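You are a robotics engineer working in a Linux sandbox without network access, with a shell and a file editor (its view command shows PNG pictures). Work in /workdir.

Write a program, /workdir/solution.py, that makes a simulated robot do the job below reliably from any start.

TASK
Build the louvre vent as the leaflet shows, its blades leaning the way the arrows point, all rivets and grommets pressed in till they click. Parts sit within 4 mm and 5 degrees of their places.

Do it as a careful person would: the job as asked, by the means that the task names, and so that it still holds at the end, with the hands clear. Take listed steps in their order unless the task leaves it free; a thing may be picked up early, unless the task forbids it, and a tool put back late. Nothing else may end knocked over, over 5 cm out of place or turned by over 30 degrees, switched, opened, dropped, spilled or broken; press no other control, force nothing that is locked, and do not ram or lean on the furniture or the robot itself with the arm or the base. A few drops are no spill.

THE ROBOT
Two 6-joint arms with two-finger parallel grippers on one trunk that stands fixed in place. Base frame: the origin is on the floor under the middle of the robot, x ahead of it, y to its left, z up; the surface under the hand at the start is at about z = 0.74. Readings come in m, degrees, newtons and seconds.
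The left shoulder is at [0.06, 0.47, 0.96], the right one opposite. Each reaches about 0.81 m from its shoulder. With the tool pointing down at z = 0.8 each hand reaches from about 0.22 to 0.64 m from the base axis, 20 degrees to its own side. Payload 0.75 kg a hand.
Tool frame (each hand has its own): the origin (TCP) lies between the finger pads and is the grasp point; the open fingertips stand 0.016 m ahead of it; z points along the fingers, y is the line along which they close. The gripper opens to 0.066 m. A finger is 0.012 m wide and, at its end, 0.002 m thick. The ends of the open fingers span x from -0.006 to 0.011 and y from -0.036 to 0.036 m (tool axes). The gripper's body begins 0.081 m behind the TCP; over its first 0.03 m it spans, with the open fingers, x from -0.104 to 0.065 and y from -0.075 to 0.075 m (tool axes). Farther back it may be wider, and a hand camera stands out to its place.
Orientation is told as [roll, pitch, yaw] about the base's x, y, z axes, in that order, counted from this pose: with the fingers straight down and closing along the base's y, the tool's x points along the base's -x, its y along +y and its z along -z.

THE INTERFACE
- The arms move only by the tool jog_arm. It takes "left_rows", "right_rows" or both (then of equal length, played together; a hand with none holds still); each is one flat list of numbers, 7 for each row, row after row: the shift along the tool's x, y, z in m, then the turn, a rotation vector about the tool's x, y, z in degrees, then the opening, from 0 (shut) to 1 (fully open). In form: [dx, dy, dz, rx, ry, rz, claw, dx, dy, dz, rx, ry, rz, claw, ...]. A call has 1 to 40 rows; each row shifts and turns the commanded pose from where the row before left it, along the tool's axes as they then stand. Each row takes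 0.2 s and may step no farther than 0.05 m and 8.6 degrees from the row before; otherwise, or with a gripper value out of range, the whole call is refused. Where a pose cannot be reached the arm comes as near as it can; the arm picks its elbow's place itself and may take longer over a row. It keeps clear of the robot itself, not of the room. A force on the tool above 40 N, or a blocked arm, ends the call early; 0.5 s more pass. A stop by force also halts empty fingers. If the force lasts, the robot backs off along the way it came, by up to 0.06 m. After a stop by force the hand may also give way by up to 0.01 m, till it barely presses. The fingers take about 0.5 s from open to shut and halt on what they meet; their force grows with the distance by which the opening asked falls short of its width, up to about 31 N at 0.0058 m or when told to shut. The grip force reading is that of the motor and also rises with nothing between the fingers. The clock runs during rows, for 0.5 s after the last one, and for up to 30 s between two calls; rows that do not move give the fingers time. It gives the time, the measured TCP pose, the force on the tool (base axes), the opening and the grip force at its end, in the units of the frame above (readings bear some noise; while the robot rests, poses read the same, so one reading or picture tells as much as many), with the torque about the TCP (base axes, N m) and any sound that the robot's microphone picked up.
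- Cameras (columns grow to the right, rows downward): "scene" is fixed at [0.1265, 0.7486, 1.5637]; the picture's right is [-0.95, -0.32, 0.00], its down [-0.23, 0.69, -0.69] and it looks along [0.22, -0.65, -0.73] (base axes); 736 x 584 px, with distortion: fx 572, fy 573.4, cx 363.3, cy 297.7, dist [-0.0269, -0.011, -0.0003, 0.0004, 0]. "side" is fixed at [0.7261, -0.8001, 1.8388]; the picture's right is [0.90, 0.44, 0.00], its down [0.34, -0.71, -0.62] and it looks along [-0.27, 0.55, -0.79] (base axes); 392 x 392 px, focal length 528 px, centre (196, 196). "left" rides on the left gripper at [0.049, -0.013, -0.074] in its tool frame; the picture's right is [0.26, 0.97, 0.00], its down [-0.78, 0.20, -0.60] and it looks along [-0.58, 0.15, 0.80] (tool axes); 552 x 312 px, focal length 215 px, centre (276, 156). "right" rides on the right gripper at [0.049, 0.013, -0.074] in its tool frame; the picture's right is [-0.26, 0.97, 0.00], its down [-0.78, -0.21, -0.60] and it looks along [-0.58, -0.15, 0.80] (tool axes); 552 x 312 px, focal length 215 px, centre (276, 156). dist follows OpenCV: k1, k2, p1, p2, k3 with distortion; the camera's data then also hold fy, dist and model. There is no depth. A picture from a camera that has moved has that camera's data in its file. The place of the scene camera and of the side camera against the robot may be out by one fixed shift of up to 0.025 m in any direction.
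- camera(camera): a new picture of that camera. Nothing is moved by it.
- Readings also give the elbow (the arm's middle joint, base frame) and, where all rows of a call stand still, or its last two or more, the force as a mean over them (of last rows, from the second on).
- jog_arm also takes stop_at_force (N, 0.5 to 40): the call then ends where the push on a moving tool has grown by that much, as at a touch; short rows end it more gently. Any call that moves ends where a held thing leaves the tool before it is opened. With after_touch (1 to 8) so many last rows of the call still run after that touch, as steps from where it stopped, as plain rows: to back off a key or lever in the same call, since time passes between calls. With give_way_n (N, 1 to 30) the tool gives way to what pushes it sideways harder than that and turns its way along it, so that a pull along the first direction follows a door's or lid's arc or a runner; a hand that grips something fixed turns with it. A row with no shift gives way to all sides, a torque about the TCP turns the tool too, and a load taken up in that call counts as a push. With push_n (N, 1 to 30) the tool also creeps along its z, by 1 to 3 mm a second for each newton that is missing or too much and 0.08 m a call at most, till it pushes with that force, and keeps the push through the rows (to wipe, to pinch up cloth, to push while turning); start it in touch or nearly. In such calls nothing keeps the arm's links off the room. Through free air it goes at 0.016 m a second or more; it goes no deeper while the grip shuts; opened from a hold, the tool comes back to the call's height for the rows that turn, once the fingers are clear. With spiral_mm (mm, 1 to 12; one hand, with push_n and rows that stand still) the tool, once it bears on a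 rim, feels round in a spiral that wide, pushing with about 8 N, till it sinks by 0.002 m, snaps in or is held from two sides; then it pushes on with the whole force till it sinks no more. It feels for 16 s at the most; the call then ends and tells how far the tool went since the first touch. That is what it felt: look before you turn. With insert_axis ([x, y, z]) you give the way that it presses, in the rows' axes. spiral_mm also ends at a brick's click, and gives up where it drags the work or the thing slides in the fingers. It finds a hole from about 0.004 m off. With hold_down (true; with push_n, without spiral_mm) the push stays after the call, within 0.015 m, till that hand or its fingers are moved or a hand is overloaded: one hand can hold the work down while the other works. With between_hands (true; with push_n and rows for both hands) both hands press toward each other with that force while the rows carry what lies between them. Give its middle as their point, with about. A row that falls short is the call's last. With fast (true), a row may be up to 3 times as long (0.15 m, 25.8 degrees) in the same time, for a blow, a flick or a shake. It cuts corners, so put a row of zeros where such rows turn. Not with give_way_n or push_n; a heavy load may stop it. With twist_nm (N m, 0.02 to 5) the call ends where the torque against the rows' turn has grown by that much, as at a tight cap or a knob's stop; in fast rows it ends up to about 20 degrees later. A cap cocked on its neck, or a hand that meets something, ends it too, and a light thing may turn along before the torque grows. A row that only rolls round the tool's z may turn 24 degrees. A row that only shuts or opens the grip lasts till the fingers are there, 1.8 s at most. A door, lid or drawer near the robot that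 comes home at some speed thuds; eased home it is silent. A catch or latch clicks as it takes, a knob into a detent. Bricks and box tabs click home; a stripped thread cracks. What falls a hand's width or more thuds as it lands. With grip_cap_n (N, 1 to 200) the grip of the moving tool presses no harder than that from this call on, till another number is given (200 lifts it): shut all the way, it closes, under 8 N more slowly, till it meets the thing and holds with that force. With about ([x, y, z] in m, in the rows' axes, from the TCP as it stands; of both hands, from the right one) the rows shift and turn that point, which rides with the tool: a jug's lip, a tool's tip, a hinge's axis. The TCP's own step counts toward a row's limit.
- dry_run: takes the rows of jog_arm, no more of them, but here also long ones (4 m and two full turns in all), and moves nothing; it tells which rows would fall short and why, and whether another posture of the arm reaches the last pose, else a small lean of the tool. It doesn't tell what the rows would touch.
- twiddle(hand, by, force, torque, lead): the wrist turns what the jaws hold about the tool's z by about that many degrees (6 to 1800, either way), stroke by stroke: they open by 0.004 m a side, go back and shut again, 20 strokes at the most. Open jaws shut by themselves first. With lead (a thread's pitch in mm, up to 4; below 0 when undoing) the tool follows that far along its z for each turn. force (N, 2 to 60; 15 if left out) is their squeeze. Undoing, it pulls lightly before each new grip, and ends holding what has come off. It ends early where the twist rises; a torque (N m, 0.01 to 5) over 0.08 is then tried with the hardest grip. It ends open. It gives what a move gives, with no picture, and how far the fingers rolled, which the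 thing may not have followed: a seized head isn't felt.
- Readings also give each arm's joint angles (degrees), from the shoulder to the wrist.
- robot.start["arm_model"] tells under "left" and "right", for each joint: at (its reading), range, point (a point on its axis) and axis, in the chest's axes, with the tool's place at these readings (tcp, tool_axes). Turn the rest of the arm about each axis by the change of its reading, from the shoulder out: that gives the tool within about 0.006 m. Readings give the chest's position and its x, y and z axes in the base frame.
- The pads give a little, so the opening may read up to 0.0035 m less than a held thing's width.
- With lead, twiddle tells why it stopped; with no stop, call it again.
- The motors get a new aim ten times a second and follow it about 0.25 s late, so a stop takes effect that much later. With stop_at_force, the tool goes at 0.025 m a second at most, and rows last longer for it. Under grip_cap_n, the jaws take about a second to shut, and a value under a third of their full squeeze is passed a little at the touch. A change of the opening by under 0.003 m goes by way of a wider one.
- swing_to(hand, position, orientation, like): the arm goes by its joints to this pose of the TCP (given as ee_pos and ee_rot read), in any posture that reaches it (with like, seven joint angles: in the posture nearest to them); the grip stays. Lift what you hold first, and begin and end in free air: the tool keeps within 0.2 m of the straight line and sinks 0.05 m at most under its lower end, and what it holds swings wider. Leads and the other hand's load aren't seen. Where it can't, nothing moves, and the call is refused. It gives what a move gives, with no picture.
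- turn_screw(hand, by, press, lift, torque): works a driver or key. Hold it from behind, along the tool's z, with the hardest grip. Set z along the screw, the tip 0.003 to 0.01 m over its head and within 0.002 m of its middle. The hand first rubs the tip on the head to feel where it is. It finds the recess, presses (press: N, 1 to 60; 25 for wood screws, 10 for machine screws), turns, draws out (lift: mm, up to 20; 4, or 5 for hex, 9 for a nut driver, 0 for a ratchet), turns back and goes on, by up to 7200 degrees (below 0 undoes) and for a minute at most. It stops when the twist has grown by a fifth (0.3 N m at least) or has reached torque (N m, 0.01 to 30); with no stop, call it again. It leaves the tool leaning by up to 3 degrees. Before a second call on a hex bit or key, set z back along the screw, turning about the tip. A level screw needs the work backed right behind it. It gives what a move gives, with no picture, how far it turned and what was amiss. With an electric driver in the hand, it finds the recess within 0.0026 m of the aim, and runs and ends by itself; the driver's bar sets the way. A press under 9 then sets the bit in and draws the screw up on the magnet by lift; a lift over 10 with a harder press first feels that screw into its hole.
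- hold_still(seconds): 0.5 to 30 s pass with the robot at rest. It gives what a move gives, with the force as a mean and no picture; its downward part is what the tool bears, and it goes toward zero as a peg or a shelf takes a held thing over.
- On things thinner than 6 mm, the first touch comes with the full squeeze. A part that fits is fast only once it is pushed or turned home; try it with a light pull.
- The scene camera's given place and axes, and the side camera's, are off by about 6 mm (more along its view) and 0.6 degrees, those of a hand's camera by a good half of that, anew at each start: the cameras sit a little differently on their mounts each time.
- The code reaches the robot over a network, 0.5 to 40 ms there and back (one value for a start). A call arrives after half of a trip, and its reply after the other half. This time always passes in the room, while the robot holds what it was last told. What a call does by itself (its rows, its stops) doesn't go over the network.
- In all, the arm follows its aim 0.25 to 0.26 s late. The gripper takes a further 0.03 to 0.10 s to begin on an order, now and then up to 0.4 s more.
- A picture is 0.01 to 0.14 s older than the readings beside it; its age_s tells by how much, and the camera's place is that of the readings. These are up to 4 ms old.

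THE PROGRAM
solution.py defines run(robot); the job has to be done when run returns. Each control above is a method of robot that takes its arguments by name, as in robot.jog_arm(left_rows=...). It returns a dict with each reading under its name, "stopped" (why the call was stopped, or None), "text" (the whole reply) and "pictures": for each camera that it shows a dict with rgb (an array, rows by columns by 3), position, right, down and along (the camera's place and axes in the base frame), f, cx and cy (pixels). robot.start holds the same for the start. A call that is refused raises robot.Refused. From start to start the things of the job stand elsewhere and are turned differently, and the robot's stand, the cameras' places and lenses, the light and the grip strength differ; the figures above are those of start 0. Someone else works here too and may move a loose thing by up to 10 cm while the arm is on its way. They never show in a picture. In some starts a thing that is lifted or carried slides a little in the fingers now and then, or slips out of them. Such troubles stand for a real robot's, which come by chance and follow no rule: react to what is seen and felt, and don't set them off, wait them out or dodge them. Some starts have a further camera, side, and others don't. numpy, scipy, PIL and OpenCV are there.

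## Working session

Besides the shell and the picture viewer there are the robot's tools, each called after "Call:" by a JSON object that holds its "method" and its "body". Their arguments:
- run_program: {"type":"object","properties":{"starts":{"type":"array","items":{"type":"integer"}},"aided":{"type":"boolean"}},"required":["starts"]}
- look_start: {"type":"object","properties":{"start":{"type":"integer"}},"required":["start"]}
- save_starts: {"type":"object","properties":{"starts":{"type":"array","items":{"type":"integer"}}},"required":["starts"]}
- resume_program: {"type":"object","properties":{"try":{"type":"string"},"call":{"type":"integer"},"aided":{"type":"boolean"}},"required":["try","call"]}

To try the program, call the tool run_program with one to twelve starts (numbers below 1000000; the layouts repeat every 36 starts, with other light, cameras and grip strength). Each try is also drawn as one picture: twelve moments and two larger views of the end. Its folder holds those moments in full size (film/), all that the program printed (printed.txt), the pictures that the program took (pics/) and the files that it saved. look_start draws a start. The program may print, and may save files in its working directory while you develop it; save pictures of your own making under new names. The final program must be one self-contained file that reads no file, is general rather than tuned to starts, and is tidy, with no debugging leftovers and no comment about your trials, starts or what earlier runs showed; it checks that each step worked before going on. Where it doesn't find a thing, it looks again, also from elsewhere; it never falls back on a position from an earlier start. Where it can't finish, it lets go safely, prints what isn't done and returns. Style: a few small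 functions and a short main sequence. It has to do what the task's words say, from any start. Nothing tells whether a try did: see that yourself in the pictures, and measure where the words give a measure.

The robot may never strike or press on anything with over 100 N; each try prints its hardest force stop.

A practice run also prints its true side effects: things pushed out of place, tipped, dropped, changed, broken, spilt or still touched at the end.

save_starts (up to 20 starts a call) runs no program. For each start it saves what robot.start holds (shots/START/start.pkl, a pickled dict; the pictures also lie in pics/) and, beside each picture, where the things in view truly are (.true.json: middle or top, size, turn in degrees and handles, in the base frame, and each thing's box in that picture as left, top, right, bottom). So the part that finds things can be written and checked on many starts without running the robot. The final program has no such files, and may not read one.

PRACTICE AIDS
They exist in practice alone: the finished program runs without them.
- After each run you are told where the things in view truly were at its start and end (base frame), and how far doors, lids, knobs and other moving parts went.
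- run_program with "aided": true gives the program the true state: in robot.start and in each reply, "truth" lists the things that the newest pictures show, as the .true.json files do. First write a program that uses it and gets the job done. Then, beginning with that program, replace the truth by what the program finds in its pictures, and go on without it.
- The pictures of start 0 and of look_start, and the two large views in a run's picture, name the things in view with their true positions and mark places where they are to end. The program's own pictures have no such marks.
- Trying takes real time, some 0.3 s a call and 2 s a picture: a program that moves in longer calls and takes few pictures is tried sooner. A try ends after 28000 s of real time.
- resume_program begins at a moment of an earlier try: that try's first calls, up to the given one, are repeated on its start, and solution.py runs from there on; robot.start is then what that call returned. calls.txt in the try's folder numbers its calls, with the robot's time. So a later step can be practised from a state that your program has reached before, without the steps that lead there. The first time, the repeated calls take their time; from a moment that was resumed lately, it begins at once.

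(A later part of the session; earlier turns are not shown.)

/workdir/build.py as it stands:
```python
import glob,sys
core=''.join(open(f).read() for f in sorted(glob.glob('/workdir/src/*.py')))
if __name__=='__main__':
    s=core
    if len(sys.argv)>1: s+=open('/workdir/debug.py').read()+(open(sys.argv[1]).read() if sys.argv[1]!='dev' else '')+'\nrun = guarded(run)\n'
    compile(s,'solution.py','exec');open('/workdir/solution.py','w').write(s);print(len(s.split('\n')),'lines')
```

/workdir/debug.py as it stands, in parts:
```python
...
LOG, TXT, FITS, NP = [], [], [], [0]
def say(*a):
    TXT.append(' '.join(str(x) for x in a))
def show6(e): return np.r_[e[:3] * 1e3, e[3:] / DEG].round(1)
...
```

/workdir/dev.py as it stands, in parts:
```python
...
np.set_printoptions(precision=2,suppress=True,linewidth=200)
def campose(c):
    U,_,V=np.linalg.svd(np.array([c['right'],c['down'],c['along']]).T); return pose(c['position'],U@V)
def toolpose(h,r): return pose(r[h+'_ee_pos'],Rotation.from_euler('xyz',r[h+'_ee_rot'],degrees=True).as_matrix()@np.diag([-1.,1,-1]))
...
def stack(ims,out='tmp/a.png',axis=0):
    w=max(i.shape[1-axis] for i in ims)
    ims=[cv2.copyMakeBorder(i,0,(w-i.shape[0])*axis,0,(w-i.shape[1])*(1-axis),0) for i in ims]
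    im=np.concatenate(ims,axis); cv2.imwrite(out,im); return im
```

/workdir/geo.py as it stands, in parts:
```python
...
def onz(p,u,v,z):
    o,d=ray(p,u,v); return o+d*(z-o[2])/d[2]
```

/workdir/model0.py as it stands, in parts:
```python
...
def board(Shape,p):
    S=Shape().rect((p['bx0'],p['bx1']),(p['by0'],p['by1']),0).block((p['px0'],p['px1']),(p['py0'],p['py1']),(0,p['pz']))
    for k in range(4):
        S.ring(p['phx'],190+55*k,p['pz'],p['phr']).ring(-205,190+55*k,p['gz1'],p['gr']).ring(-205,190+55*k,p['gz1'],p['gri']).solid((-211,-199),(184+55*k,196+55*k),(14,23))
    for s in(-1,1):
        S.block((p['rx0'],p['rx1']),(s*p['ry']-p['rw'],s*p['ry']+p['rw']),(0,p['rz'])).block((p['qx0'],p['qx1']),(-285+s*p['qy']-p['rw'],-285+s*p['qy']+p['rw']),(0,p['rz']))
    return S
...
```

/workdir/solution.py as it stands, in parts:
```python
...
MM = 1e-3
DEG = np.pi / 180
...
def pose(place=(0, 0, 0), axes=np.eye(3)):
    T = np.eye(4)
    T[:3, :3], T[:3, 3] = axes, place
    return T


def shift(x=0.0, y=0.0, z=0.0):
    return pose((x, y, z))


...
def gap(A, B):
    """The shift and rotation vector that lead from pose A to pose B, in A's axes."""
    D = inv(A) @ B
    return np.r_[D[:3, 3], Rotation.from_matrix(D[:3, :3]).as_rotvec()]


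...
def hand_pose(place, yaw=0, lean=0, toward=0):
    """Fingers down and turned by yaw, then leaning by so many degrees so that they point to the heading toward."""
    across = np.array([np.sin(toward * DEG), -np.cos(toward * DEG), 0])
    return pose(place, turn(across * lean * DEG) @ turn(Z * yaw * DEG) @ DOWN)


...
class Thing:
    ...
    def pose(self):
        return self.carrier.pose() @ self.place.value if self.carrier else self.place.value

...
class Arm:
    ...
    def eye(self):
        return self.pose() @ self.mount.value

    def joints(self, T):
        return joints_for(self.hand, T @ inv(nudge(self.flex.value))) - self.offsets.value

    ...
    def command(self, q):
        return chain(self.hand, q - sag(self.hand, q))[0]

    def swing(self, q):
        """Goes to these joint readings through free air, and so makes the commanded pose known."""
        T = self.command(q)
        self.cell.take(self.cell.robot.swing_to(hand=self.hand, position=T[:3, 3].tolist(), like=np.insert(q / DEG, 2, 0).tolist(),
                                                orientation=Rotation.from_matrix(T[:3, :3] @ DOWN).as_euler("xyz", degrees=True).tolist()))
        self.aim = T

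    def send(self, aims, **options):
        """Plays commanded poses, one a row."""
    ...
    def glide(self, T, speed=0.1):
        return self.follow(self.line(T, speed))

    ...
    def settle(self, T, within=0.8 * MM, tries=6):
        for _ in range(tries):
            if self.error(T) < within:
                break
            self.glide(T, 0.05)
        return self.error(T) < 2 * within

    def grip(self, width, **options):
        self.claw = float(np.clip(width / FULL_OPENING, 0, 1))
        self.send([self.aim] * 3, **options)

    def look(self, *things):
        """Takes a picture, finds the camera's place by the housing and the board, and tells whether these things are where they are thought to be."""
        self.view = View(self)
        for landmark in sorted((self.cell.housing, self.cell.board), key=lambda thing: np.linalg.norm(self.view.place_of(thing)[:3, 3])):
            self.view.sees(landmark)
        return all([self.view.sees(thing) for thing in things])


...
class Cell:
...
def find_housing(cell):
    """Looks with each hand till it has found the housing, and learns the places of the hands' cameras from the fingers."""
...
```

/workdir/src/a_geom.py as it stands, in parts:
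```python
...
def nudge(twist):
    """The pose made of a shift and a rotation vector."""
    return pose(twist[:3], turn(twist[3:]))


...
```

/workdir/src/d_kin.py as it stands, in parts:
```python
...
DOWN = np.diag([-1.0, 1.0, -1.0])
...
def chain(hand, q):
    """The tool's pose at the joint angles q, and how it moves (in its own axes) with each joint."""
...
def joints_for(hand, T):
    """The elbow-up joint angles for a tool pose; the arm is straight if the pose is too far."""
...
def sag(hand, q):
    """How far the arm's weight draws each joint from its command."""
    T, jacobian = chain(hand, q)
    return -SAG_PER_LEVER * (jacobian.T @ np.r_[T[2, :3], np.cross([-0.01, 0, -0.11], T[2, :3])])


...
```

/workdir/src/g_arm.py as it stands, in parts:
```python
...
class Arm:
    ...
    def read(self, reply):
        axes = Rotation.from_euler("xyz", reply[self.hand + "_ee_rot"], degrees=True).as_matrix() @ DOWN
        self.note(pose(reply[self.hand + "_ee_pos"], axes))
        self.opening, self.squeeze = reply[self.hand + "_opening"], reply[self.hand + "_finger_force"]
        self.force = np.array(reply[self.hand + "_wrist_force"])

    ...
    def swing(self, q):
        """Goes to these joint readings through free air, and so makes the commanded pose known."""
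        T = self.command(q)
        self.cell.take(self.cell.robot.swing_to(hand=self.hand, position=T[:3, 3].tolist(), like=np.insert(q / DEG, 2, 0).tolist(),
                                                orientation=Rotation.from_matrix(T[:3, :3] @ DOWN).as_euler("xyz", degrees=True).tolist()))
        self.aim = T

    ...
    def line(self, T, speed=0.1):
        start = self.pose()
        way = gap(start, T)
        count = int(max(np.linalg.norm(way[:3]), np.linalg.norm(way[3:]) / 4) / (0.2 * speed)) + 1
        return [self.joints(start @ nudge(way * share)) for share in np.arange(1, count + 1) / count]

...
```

View /workdir/tmp/a.png

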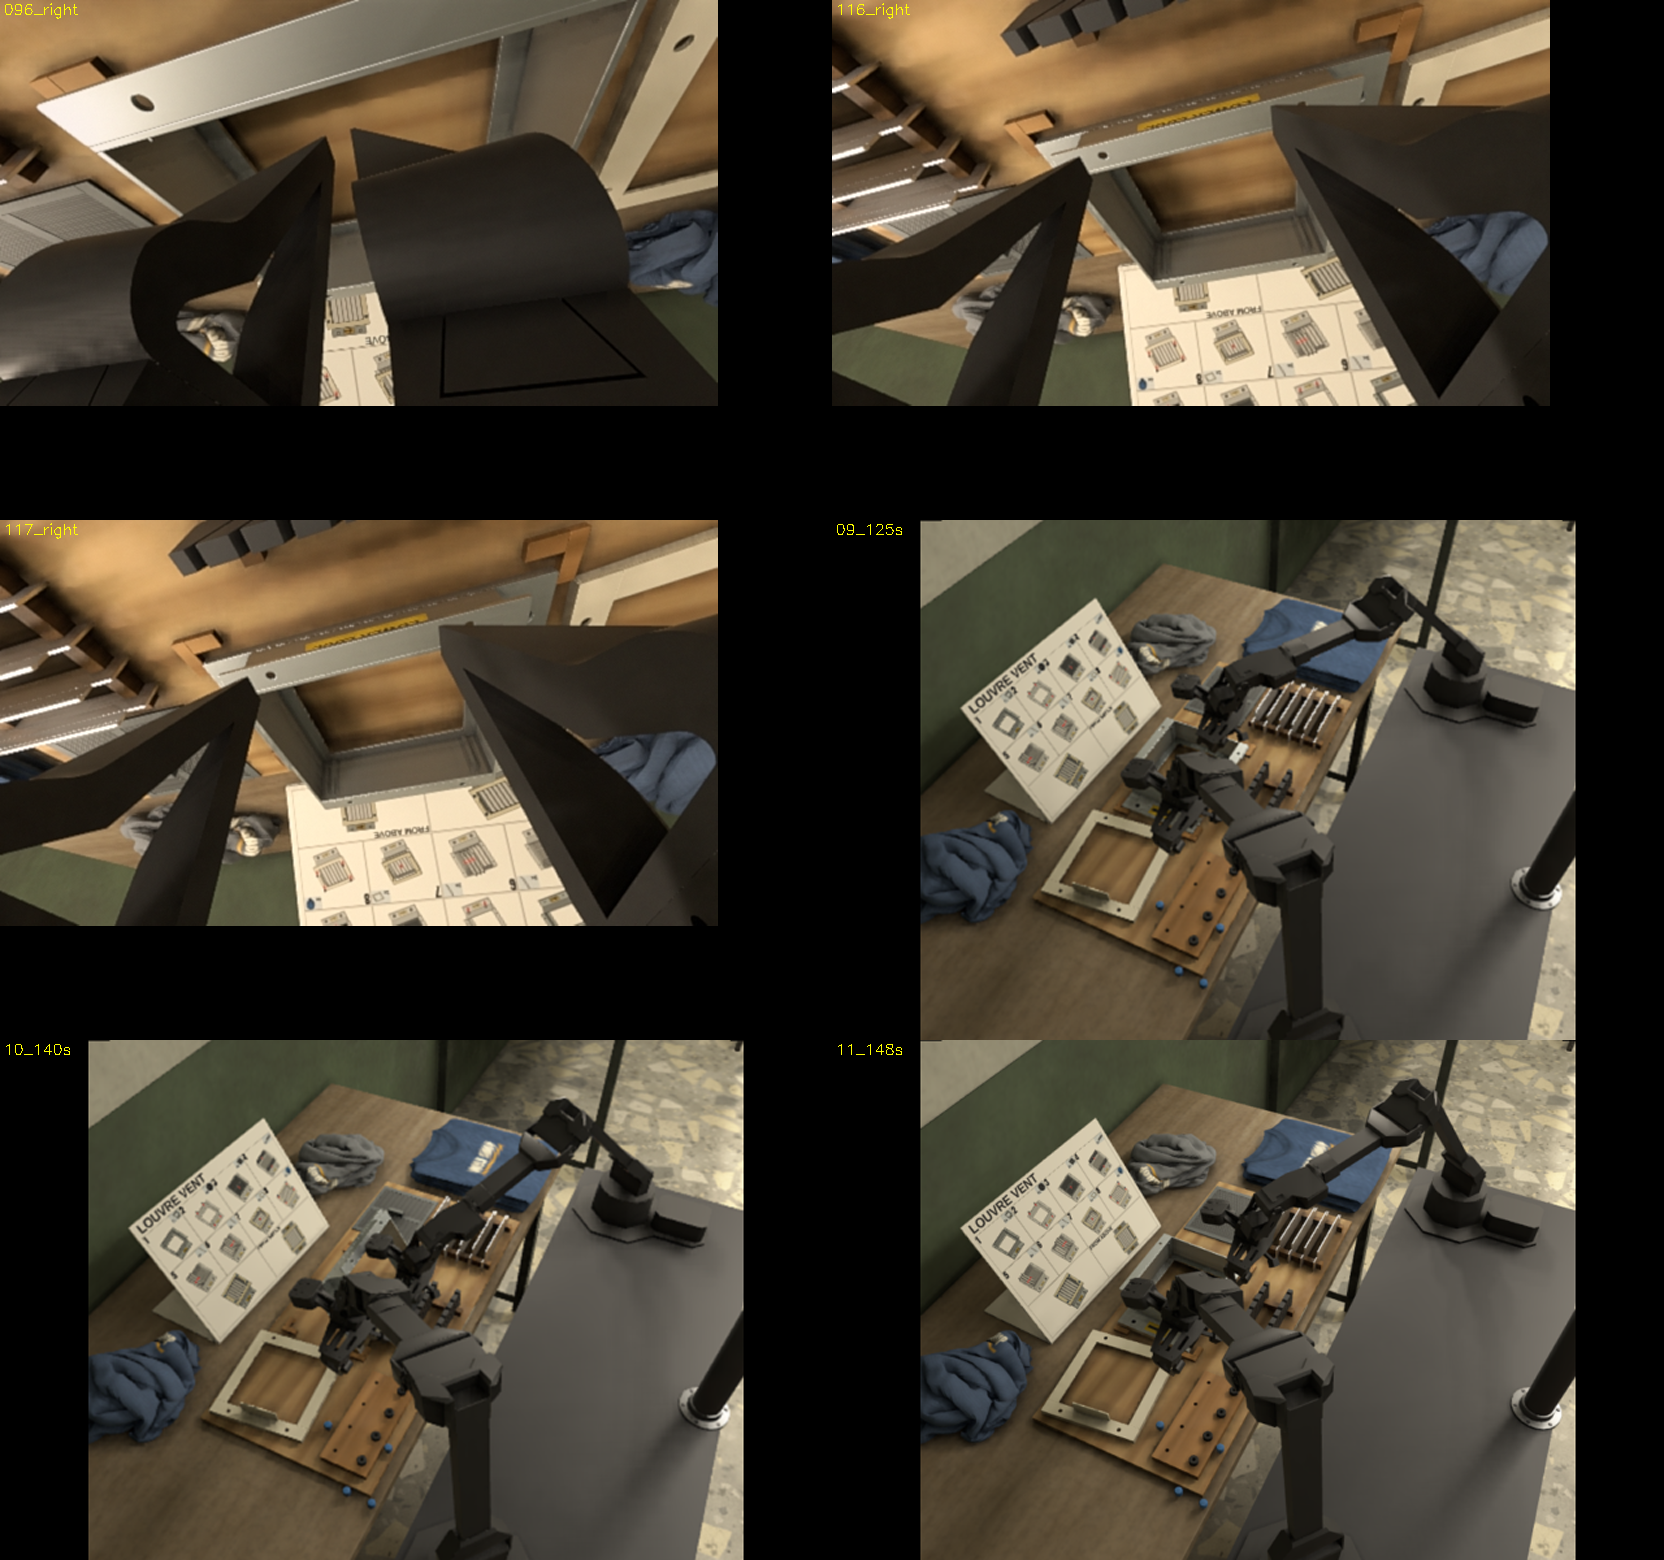

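```bash
cd /workdir
cat > body.py <<'E'
def run(robot):
    cell=Cell(robot);find_housing(cell);say('board',cell.board.pose()[:3,3]*1e3)
    L,R=cell.arms;B=cell.board.pose;rng=np.random.default_rng(0)
    def at(x,y,z,yaw=0,lean=0,toward=0): return B()@hand_pose(np.array([x,y,z])*MM,yaw,lean,toward)
    a=R;L.glide(at(-130,280,200,0,10,0),.2)
    T=at(-40,-150,110,45,25,45);a.glide(T,.2);q=a.joints(T);say(q/DEG)
    def e(tag,g): say(tag,((a.q-g)/DEG*100).round().astype(int),show6(gap(a.pose(g),a.pose())))
    for k in range(5): a.send([a.aim]);e('zero',q)
    for k in range(6): a.send([a.command(q+3*DEG)]*2+[a.command(q)]*3);e('again',q)
    for k in range(4): a.send([a.command(q+3*DEG)]*2+[a.command(q+s*DEG) for s in np.linspace(2,0,12)]);e('slow',q)
    for j in(0,2,3,4,5):
        out=[]
        for s in [-.2,-.4,-.6,-.8,-1,-1.2,-1,-.8,-.6,-.4,-.2,0,.2,.4]:
            g=q+np.eye(6)[j]*s*DEG;a.send([a.command(g)]);out.append(((a.q-q)/DEG*100).round().astype(int))
        say('ramp',j,'\n',np.array(out).T)
    a.swing(q+3*DEG);a.swing(q);e('swing',q);a.swing(q+3*DEG);a.swing(q);e('swing',q)
    a.glide(at(-182,-55,110),.15);a.grip(0.03);a.look();a.settle(at(-182,-55,70),1.5*MM,3);a.look();a.glide(at(-184,-55,20),.05);a.look();a.grip(0)
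    say('open',a.opening,a.squeeze)
    T=a.pose();p0=T[:3,3].copy();lead=np.zeros(6)
    for k in range(1,22):
        goal=shift(-min(k*.006,.045))@T;g=a.joints(goal)
        lead=np.clip(lead+.4*(g-a.q),-12*DEG,12*DEG)
        ok=a.send([a.command(g+lead)]*2);say('drag',k,(a.pose()[:3,3]-p0)*1e3,'lead',lead/DEG,'F',a.force,a.opening*1e3)
        if not ok or (a.pose()[0,3]-p0[0])<-.042 or np.linalg.norm(a.force)>33:break
    a.glide(a.pose());a.grip(.03);a.glide(shift(z=.09)@a.pose());a.grip(1);a.look()
E
python3 build.py body.py
```

```text
758 lines
```

Call:
{"method": "run_program", "body": {"starts": [15]}}

```text
start 15: the program ran to its end; ended at 119 s after 119 calls; force stops 0; side effects: none; picture: runs/008_start15/film.png
truly, at the start (base frame, m): insect screen middle [0.567, -0.315, 0.761], turned -90.0 degrees; slotted blade comb middle [0.37, -0.03, 0.775], turned 0.0 degrees; slotted blade comb middle [0.315, -0.03, 0.775], turned 0.0 degrees; louvre blade middle [0.305, -0.315, 0.775], turned -90.0 degrees; louvre blade middle [0.336, -0.315, 0.775], turned -90.0 degrees; louvre blade middle [0.367, -0.315, 0.775], turned -90.0 degrees; louvre blade middle [0.398, -0.315, 0.775], turned -90.0 degrees; louvre blade middle [0.429, -0.315, 0.775], turned -90.0 degrees; louvre blade middle [0.46, -0.315, 0.775], turned -90.0 degrees; face frame middle [0.535, 0.255, 0.77], turned -90.0 degrees; push rivet middle [0.363, 0.115, 0.763], turned -44.0 degrees; rubber grommet middle [0.32, 0.325, 0.768], turned -90.0 degrees; push rivet middle [0.425, 0.398, 0.751], turned 91.0 degrees; rubber grommet middle [0.32, 0.27, 0.768], turned -90.0 degrees; push rivet middle [0.325, 0.117, 0.763], turned -30.0 degrees; rubber grommet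 middle [0.32, 0.215, 0.768], turned -90.0 degrees
truly, at the end (base frame, m): insect screen middle [0.519, -0.324, 0.761], turned -92.0 degrees; slotted blade comb middle [0.33, -0.033, 0.775], turned -2.0 degrees; slotted blade comb middle [0.275, -0.032, 0.775], turned -2.0 degrees; louvre blade middle [0.254, -0.317, 0.775], turned -92.0 degrees; louvre blade middle [0.285, -0.318, 0.775], turned -92.0 degrees; louvre blade middle [0.316, -0.318, 0.775], turned -92.0 degrees; louvre blade middle [0.347, -0.319, 0.775], turned -92.0 degrees; louvre blade middle [0.378, -0.32, 0.775], turned -92.0 degrees; louvre blade middle [0.409, -0.321, 0.775], turned -92.0 degrees; face frame middle [0.505, 0.247, 0.77], turned -92.0 degrees; push rivet middle [0.327, 0.111, 0.763], turned -45.0 degrees; rubber grommet middle [0.291, 0.323, 0.768], turned -92.0 degrees; push rivet middle [0.425, 0.398, 0.751], turned 91.0 degrees; rubber grommet middle [0.289, 0.268, 0.768], turned -92.0 degrees; push rivet middle [0.289, 0.115, 0.763], turned -32.0 degrees; rubber grommet middle [0.287, 0.213, 0.768], turned -92.0 degrees
calls 119 pics 9 sim 118.7 cpu 6
```

```bash
cd /workdir && cat runs/008_start15/log.txt | cut -c1-170
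```

```text
    pic 1 l - q0.76 [ 4.2  2.2 -3.3  0.   0.1  0.1]
    pic 2 r - q0.77 [ 1.7  2.7 -0.9 -0.1 -0.1  0. ]
    pic 3 l - q0.70 [-13.1  -5.8  -3.4   2.5  -1.1   5.7]
    pic 4 l housing q0.70 [ 0.6 -0.6  0.5  0.1  0.   0. ]
    pic 4 l board q0.68 [-0.1 -0.3 -0.1  0.1 -0.3 -0. ]
    pic 5 r board q0.58 [-2.   8.4  5.3 -0.4 -0.3  2.1]
    pic 5 r housing q0.70 [ 3.2 -0.2 -2.5 -0.3  0.2  0. ]
board [523.5 -32.  753.2]
[ 32.4  24.6  98.1   9.7  33.2 -21.4]
zero [11  3 -5 -4 21 25] [ 0.4  1.1  0.2 -0.1  0.2  0.1]
zero [ 9 -1  1  5 11 17] [ 0.2  1.   0.  -0.1  0.1  0.1]
zero [ 8 -1 -2  4 13 16] [ 0.1  0.9 -0.1 -0.1  0.1  0.1]
zero [ 9  0 -6  3 16 18] [-0.1  0.9 -0.1 -0.1  0.1  0.1]
zero [ 7  0 -7  4 18 16] [-0.1  0.8 -0.2 -0.1  0.1  0.1]
again [ 36 131  -1 -38  49  82] [ 8.2  3.6  9.8 -0.4  1.8  0.3]
again [ 21 127  44  44   2 -22] [ 9.7  3.7 10.6 -0.7  1.6  0.1]
again [ 16 111  42  36  19  -9] [ 9.4  3.2  9.3 -0.6  1.6  0.2]
again [ 21 132  16   4  50  31] [ 9.6  3.2 10.2 -0.6  1.9  0.3]
again [ -2 117  47  20   3 -41] [10.   1.3  9.8 -0.4  1.6 -0.1]
again [ 13 121  30   0  35  28] [ 9.8  2.5  9.7 -0.5  1.8  0.3]
slow [ 11 128  34  27  30  -8] [10.1  2.8 10.3 -0.6  1.8  0.2]
slow [ 12 124  38  24  28 -22] [10.2  2.8 10.2 -0.6  1.8  0. ]
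slow [ 20 123  30  -1  32   7] [ 9.7  3.   9.9 -0.5  1.8  0. ]
slow [ 14 113  30   0  22 -27] [ 8.9  2.3  9.1 -0.4  1.6 -0.3]
ramp 0 
 [[  -4  -33  -47  -69  -88 -107 -108 -108  -78  -58  -31  -25    2   21]
 [ 110  105  103   97   98   98   96   93   87   89   87   87   86   80]
 [  -3   -4   -3    1   -7   -9  -13  -12  -10  -18  -21  -25  -25  -27]
 [  -7   14  -17   -7   12  -20  -35   30  -16  -17  -50    9    4   -4]
 [  36   37   30   14   14   31   34    7   12   28   26   32   33   39]
 [ -24  -40  -18    0  -33   -5   25  -56   11    3   28  -24  -14    2]]
ramp 2 
 [[  17   11   10    8   11    7    8    9   12   12   11   14    7    5]
 [  79   77   77   73   78   74   72   68   66   63   61   66   62   61]
 [ -34  -32  -42  -75  -90  -97 -112 -108 -107  -95  -72  -55  -47  -30]
 [   3   13   12  -16  -28  -15  -14  -18  -34  -31  -28  -38  -18   -2]
 [  60   30   40   29   26   19   27    4   23   14   14   11   43   41]
 [ -26  -21  -19  -22   11   -2   -1    4   19   17   20   28    4  -12]]
ramp 3 
 [[  6  10   8   6   4  -3  -5  -5  -6  -2  -5  -5  -5  -4]
 [ 61  60  53  52  52  47  46  46  44  41  41  40  40  40]
 [-33 -31 -21 -22 -23 -19 -21 -21 -20 -14 -16 -17 -14 -16]
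 [-14 -34 -25 -66 -65 -70 -69 -69 -68 -51 -40 -40 -18 -19]
 [ 31  26  14  16  18  18  20  20  21  12  17  18  10  12]
 [ -1  19  10 -21 -24 -35 -38 -38 -39 -23 -25 -25   2   4]]
ramp 4 
 [[ -2   0  -1  -4  -3  -2   0  -5  -6  -6  -3  -6  -6  -5]
 [ 39  38  34  39  35  33  30  33  31  30  31  30  26  23]
 [-16 -18 -14 -24 -20 -22 -21 -17 -16 -17 -25 -20 -14 -18]
 [-21 -43 -36  36  32  34  22  48  48  48  34  40  41  41]
 [ 13   0  -8 -20 -43 -70 -82 -62 -61 -60 -12   8   5  34]
 [  7  19  13 -50 -45 -46 -33 -60 -61 -60 -46 -55 -55 -54]]
ramp 5 
 [[  -5   -5   -7   -9   -8   -5   -5   -5   -7   -3   -3   -2   -1   -1]
 [  23   22   21   21   18   19   20   19   16   15    9   12   10   10]
 [ -18  -18  -20  -21  -18  -18  -21  -21  -23  -21  -10  -19  -15  -16]
 [  41   41   -4    4   22   28   27   27   -2  -21  -13  -51   25    6]
 [  34   35   38   42   34   33   36   37   37   31   17   26   30   29]
 [ -54  -53  -54  -72 -122 -133 -134 -133  -74  -53  -61    9  -36   25]]
swing [  6 131  39  94  35 -59] [10.5  3.7 10.7 -1.   1.8  0.3]
swing [ 19 140  19  32  56  33] [10.3  3.7 10.8 -0.7  2.   0.6]
    pic 6 r board q0.71 [ 0.2  1.4 -1.2 -0.2  0.   0.6]
    pic 6 r housing q0.70 [ 0.3 -0.3  0.7  0.  -0.1 -0. ]
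    pic 7 r board q0.72 [ 0.2 -0.4 -0.  -0.   0.   0. ]
    pic 7 r housing q0.68 [ 0.2  0.   0.5 -0.  -0.1 -0.1]
    pic 8 r board q0.66 [-0.1  0.   0.5  0.  -0.1  0.1]
    pic 8 r housing q0.62 [ 0.  -0.1  0.1  0.  -0.  -0. ]
open 0.014 32.5
drag 1 [-0.3 -0.2  0.1] lead [ 0.2 -0.2  0.4 -0.  -0.2  0.2] F [9.8 7.6 0.6] 14.0
drag 2 [-3.  -1.2  0.2] lead [ 0.7 -0.5  0.9  0.2 -0.2  0.6] F [18.1 12.6  0.5] 14.0
drag 3 [-13.7  -2.8   0.2] lead [ 1.2 -0.7  1.4  0.5 -0.   0.8] F [17.2  8.7  0.2] 13.899999999999999
drag 4 [-18.8  -3.4   0.5] lead [ 1.5 -0.8  1.6  0.9  0.1  0.6] F [18.1  5.7 -0.1] 14.0
drag 5 [-30.8  -3.6   0.4] lead [ 2.  -0.9  1.8  1.3  0.1  0.6] F [17.4  5.6  0.4] 14.0
drag 6 [-38.6  -2.9   0.2] lead [ 2.3 -0.8  1.8  1.3  0.2  0.6] F [17.3  5.7  0.4] 14.0
drag 7 [-42.8  -2.4   0.7] lead [ 2.5 -0.8  1.7  1.3  0.1  0.4] F [18.6  3.5 -1. ] 14.0
    pic 9 r board q0.35 [0. 0. 0. 0. 0. 0.]
    pic 9 r housing q0.42 [0. 0. 0. 0. 0. 0.]
```

```bash
cd /workdir && export OMP_NUM_THREADS=1 OPENBLAS_NUM_THREADS=1
cat > dv.py <<'E'
import pickle,glob,json,sys,time,build
exec(build.core)
np.set_printoptions(precision=2,suppress=True,linewidth=200)
_d=open('/workdir/dev.py').read();exec(_d[_d.index('def campose'):])
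def load(run):
    d=glob.glob(f'/workdir/runs/*{run}*')[0];start,LOG,FITS=pickle.load(open(d+'/log.pkl','rb'))
    pics=[f for f in sorted(glob.glob(d+'/pics/*.png'),key=lambda f:int(f.split('/')[-1].split('_')[0])) if not f.split('/')[-1].startswith('000_')]
    return d,start,LOG,FITS,[None]+pics
def rgb_of(f): return cv2.imread(f)[:,:,::-1].copy()
def aims(LOG):
    A={}
    for n,(name,k,r) in enumerate(LOG):
        if isinstance(r,str): continue
        if name=='swing_to': A[k['hand']]=pose(k['position'],Rotation.from_euler('xyz',k['orientation'],degrees=True).as_matrix()@DOWN)
        for h in('left','right'):
            for row in np.reshape(k.get(h+'_rows',[]),(-1,7)): A[h]=A[h]@nudge(np.r_[row[:3],row[3:6]*DEG])
        yield n+1,name,k,r,dict(A)
E
cat > t9.py <<'E'
from dv import *
D=[]
for run in('007','008'):
    d,st,LOG,F,P=load(run)
    for n,name,k,r,A in aims(LOG):
        if 'right_rows' in k:
            h='right';T=toolpose(h,r);q=joints_for(h,T);J=chain(h,q)[1];R=T[:3,:3]
            tau=J.T@np.r_[R.T@r[h+'_wrist_force'],R.T@r[h+'_wrist_torque']];e=joints_for(h,A[h])+sag(h,q)-q
            D.append((tau,e))
            if np.linalg.norm(r[h+'_wrist_force'])>14: print(run,n,tau,e/DEG)
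tau,e=map(np.array,zip(*D));print([round((tau[:,j]@tau[:,j])/(tau[:,j]@e[:,j])) for j in range(6)],[round((tau[:,j]@e[:,j])/(e[:,j]@e[:,j])) for j in range(6)])
E
python3 t9.py; cat geo.py; python3 - <<'E'
import json
for s in (6,7,8): print(json.load(open(f'/workdir/shots/{s}/pics/000_scene.json')))
E
```

```text
007 82 [-1.98 -3.21 -5.77 -1.04 -3.49 -0.05] [ 0.99 -0.6   1.12  0.78  0.26  0.58]
007 83 [-2.27 -2.56 -4.65 -1.15 -2.78 -0.08] [ 1.43 -0.6   1.14  1.36  0.28  0.64]
007 84 [-3.39 -3.84 -6.04 -1.74 -3.21 -0.07] [ 1.76 -0.27  0.8   1.33  0.36  0.59]
008 109 [-3.34 -4.03 -8.02 -1.31 -4.06 -0.12] [ 1.36 -0.54  1.17  1.01  0.68  0.65]
008 110 [-4.26 -3.05 -6.4  -1.63 -3.15 -0.01] [ 1.43 -0.4   0.87  1.61  0.81 -0.29]
008 111 [-5.4  -2.94 -5.98 -1.99 -3.16 -0.03] [ 2.03 -0.51  1.21  1.77  0.65  0.04]
008 112 [-5.29 -2.7  -5.54 -1.9  -2.7   0.04] [ 2.14 -0.27  0.75  1.29  0.7  -0.07]
008 113 [-5.49 -2.93 -5.76 -1.71 -2.92  0.25] [ 2.18 -0.3   0.82  1.36  0.47 -0.6 ]
008 114 [-6.62 -2.09 -4.97 -2.07 -2.69  0.32] [ 2.48 -0.38  1.1   1.62  0.31 -0.89]
[-149, -353, -378, -70, -467, -21] [-134, -38, -245, -44, -76, -3]
import numpy as np, cv2, json, pickle
def ray(p,u,v):
    K=np.array([[p['f'],0,p['cx']],[0,p.get('fy',p['f']),p['cy']],[0,0,1.]])
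    x,y=cv2.undistortPoints(np.array([[[u,v]]],float),K,np.array(p.get('dist',[0,0,0,0,0]),float))[0,0]
    d=x*np.array(p['right'])+y*np.array(p['down'])+np.array(p['along'])
    return np.array(p['position']),d/np.linalg.norm(d)
def onz(p,u,v,z):
    o,d=ray(p,u,v); return o+d*(z-o[2])/d[2]
{'position': [0.3734, -0.7621, 1.4606], 'right': [0.9836, -0.1801, 0.0], 'down': [-0.1217, -0.6646, -0.7372], 'along': [0.1328, 0.7252, -0.6756], 'f': 663.7, 'cx': 363.3, 'cy': 297.7, 'fy': 665.2, 'dist': [-0.0269, -0.011, -0.0003, 0.0004, 0], 'model': 'radial', 'age_s': 0.058}
{'position': [0.0008, 0.8024, 1.8553], 'right': [-0.9067, -0.4217, 0.0], 'down': [-0.3194, 0.6868, -0.6529], 'along': [0.2754, -0.592, -0.7574], 'f': 743.4, 'cx': 363.3, 'cy': 297.7, 'fy': 745.1, 'dist': [-0.0269, -0.011, -0.0003, 0.0004, 0], 'model': 'radial', 'age_s': 0.072}
{'position': [0.0434, 0.5758, 1.9702], 'right': [-0.8922, -0.4515, 0.0], 'down': [-0.3694, 0.73, -0.575], 'along': [0.2597, -0.5131, -0.8181], 'f': 762.6, 'cx': 363.3, 'cy': 297.7, 'fy': 764.4, 'dist': [-0.0269, -0.011, -0.0003, 0.0004, 0], 'model': 'radial', 'age_s': 0.039}
```

```bash
cd /workdir && python3 - <<'E'
from geo import *
for s,pts in((7,[(556,145),(420,490)]),(8,[(557,158),(430,500)]),(6,[(168,130),(130,440)]),(26,[(395,135),(736,420)])):
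    p=json.load(open(f'shots/{s}/pics/000_scene.json'))
    print(s,[np.round(onz(p,*u,z),3).tolist() for z in(.83,.78) for u in pts])
E
```

```text
7 [[0.174, -0.584, 0.83], [0.138, 0.308, 0.83], [0.183, -0.652, 0.78], [0.144, 0.284, 0.78]]
8 [[0.204, -0.643, 0.83], [0.142, 0.154, 0.83], [0.211, -0.696, 0.78], [0.146, 0.136, 0.78]]
6 [[0.209, 0.459, 0.83], [0.191, -0.274, 0.83], [0.196, 0.556, 0.78], [0.177, -0.235, 0.78]]
26 [[0.283, -0.402, 0.83], [0.063, 0.463, 0.83], [0.254, -0.48, 0.78], [0.018, 0.444, 0.78]]
```

```bash
cd /workdir && cat > t9.py <<'E'
from dv import *
ims=[]
for s in(8,6,26):
    p=json.load(open(f'shots/{s}/pics/000_scene.json'));im=cv2.imread(f'shots/{s}/pics/000_scene.png');im=(255*(im/255)**.6).astype(np.uint8)
    xx,yy=np.meshgrid(np.arange(-.05,.45,.001),np.arange(.5,-.7,-.001));P=np.dstack([xx,yy,0*xx+.83])-p['position']
    c=P@np.array([p['right'],p['down'],p['along']]).T;uv=c[...,:2]/c[...,2:];uv*=1-.0269*(uv**2).sum(2,keepdims=True)
    o=cv2.remap(im,(uv*[p['f'],p['fy']]+[p['cx'],p['cy']]).astype(np.float32),None,cv2.INTER_LINEAR)
    for x in(0,.1,.15,.2): cv2.line(o,(int((x+.05)*1e3),0),(int((x+.05)*1e3),1200),(0,255,0),1)
    ims.append(cv2.resize(o,None,fx=.7,fy=.7))
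stack(ims,axis=1)
E
python3 t9.py
```

```text
(no output)
```

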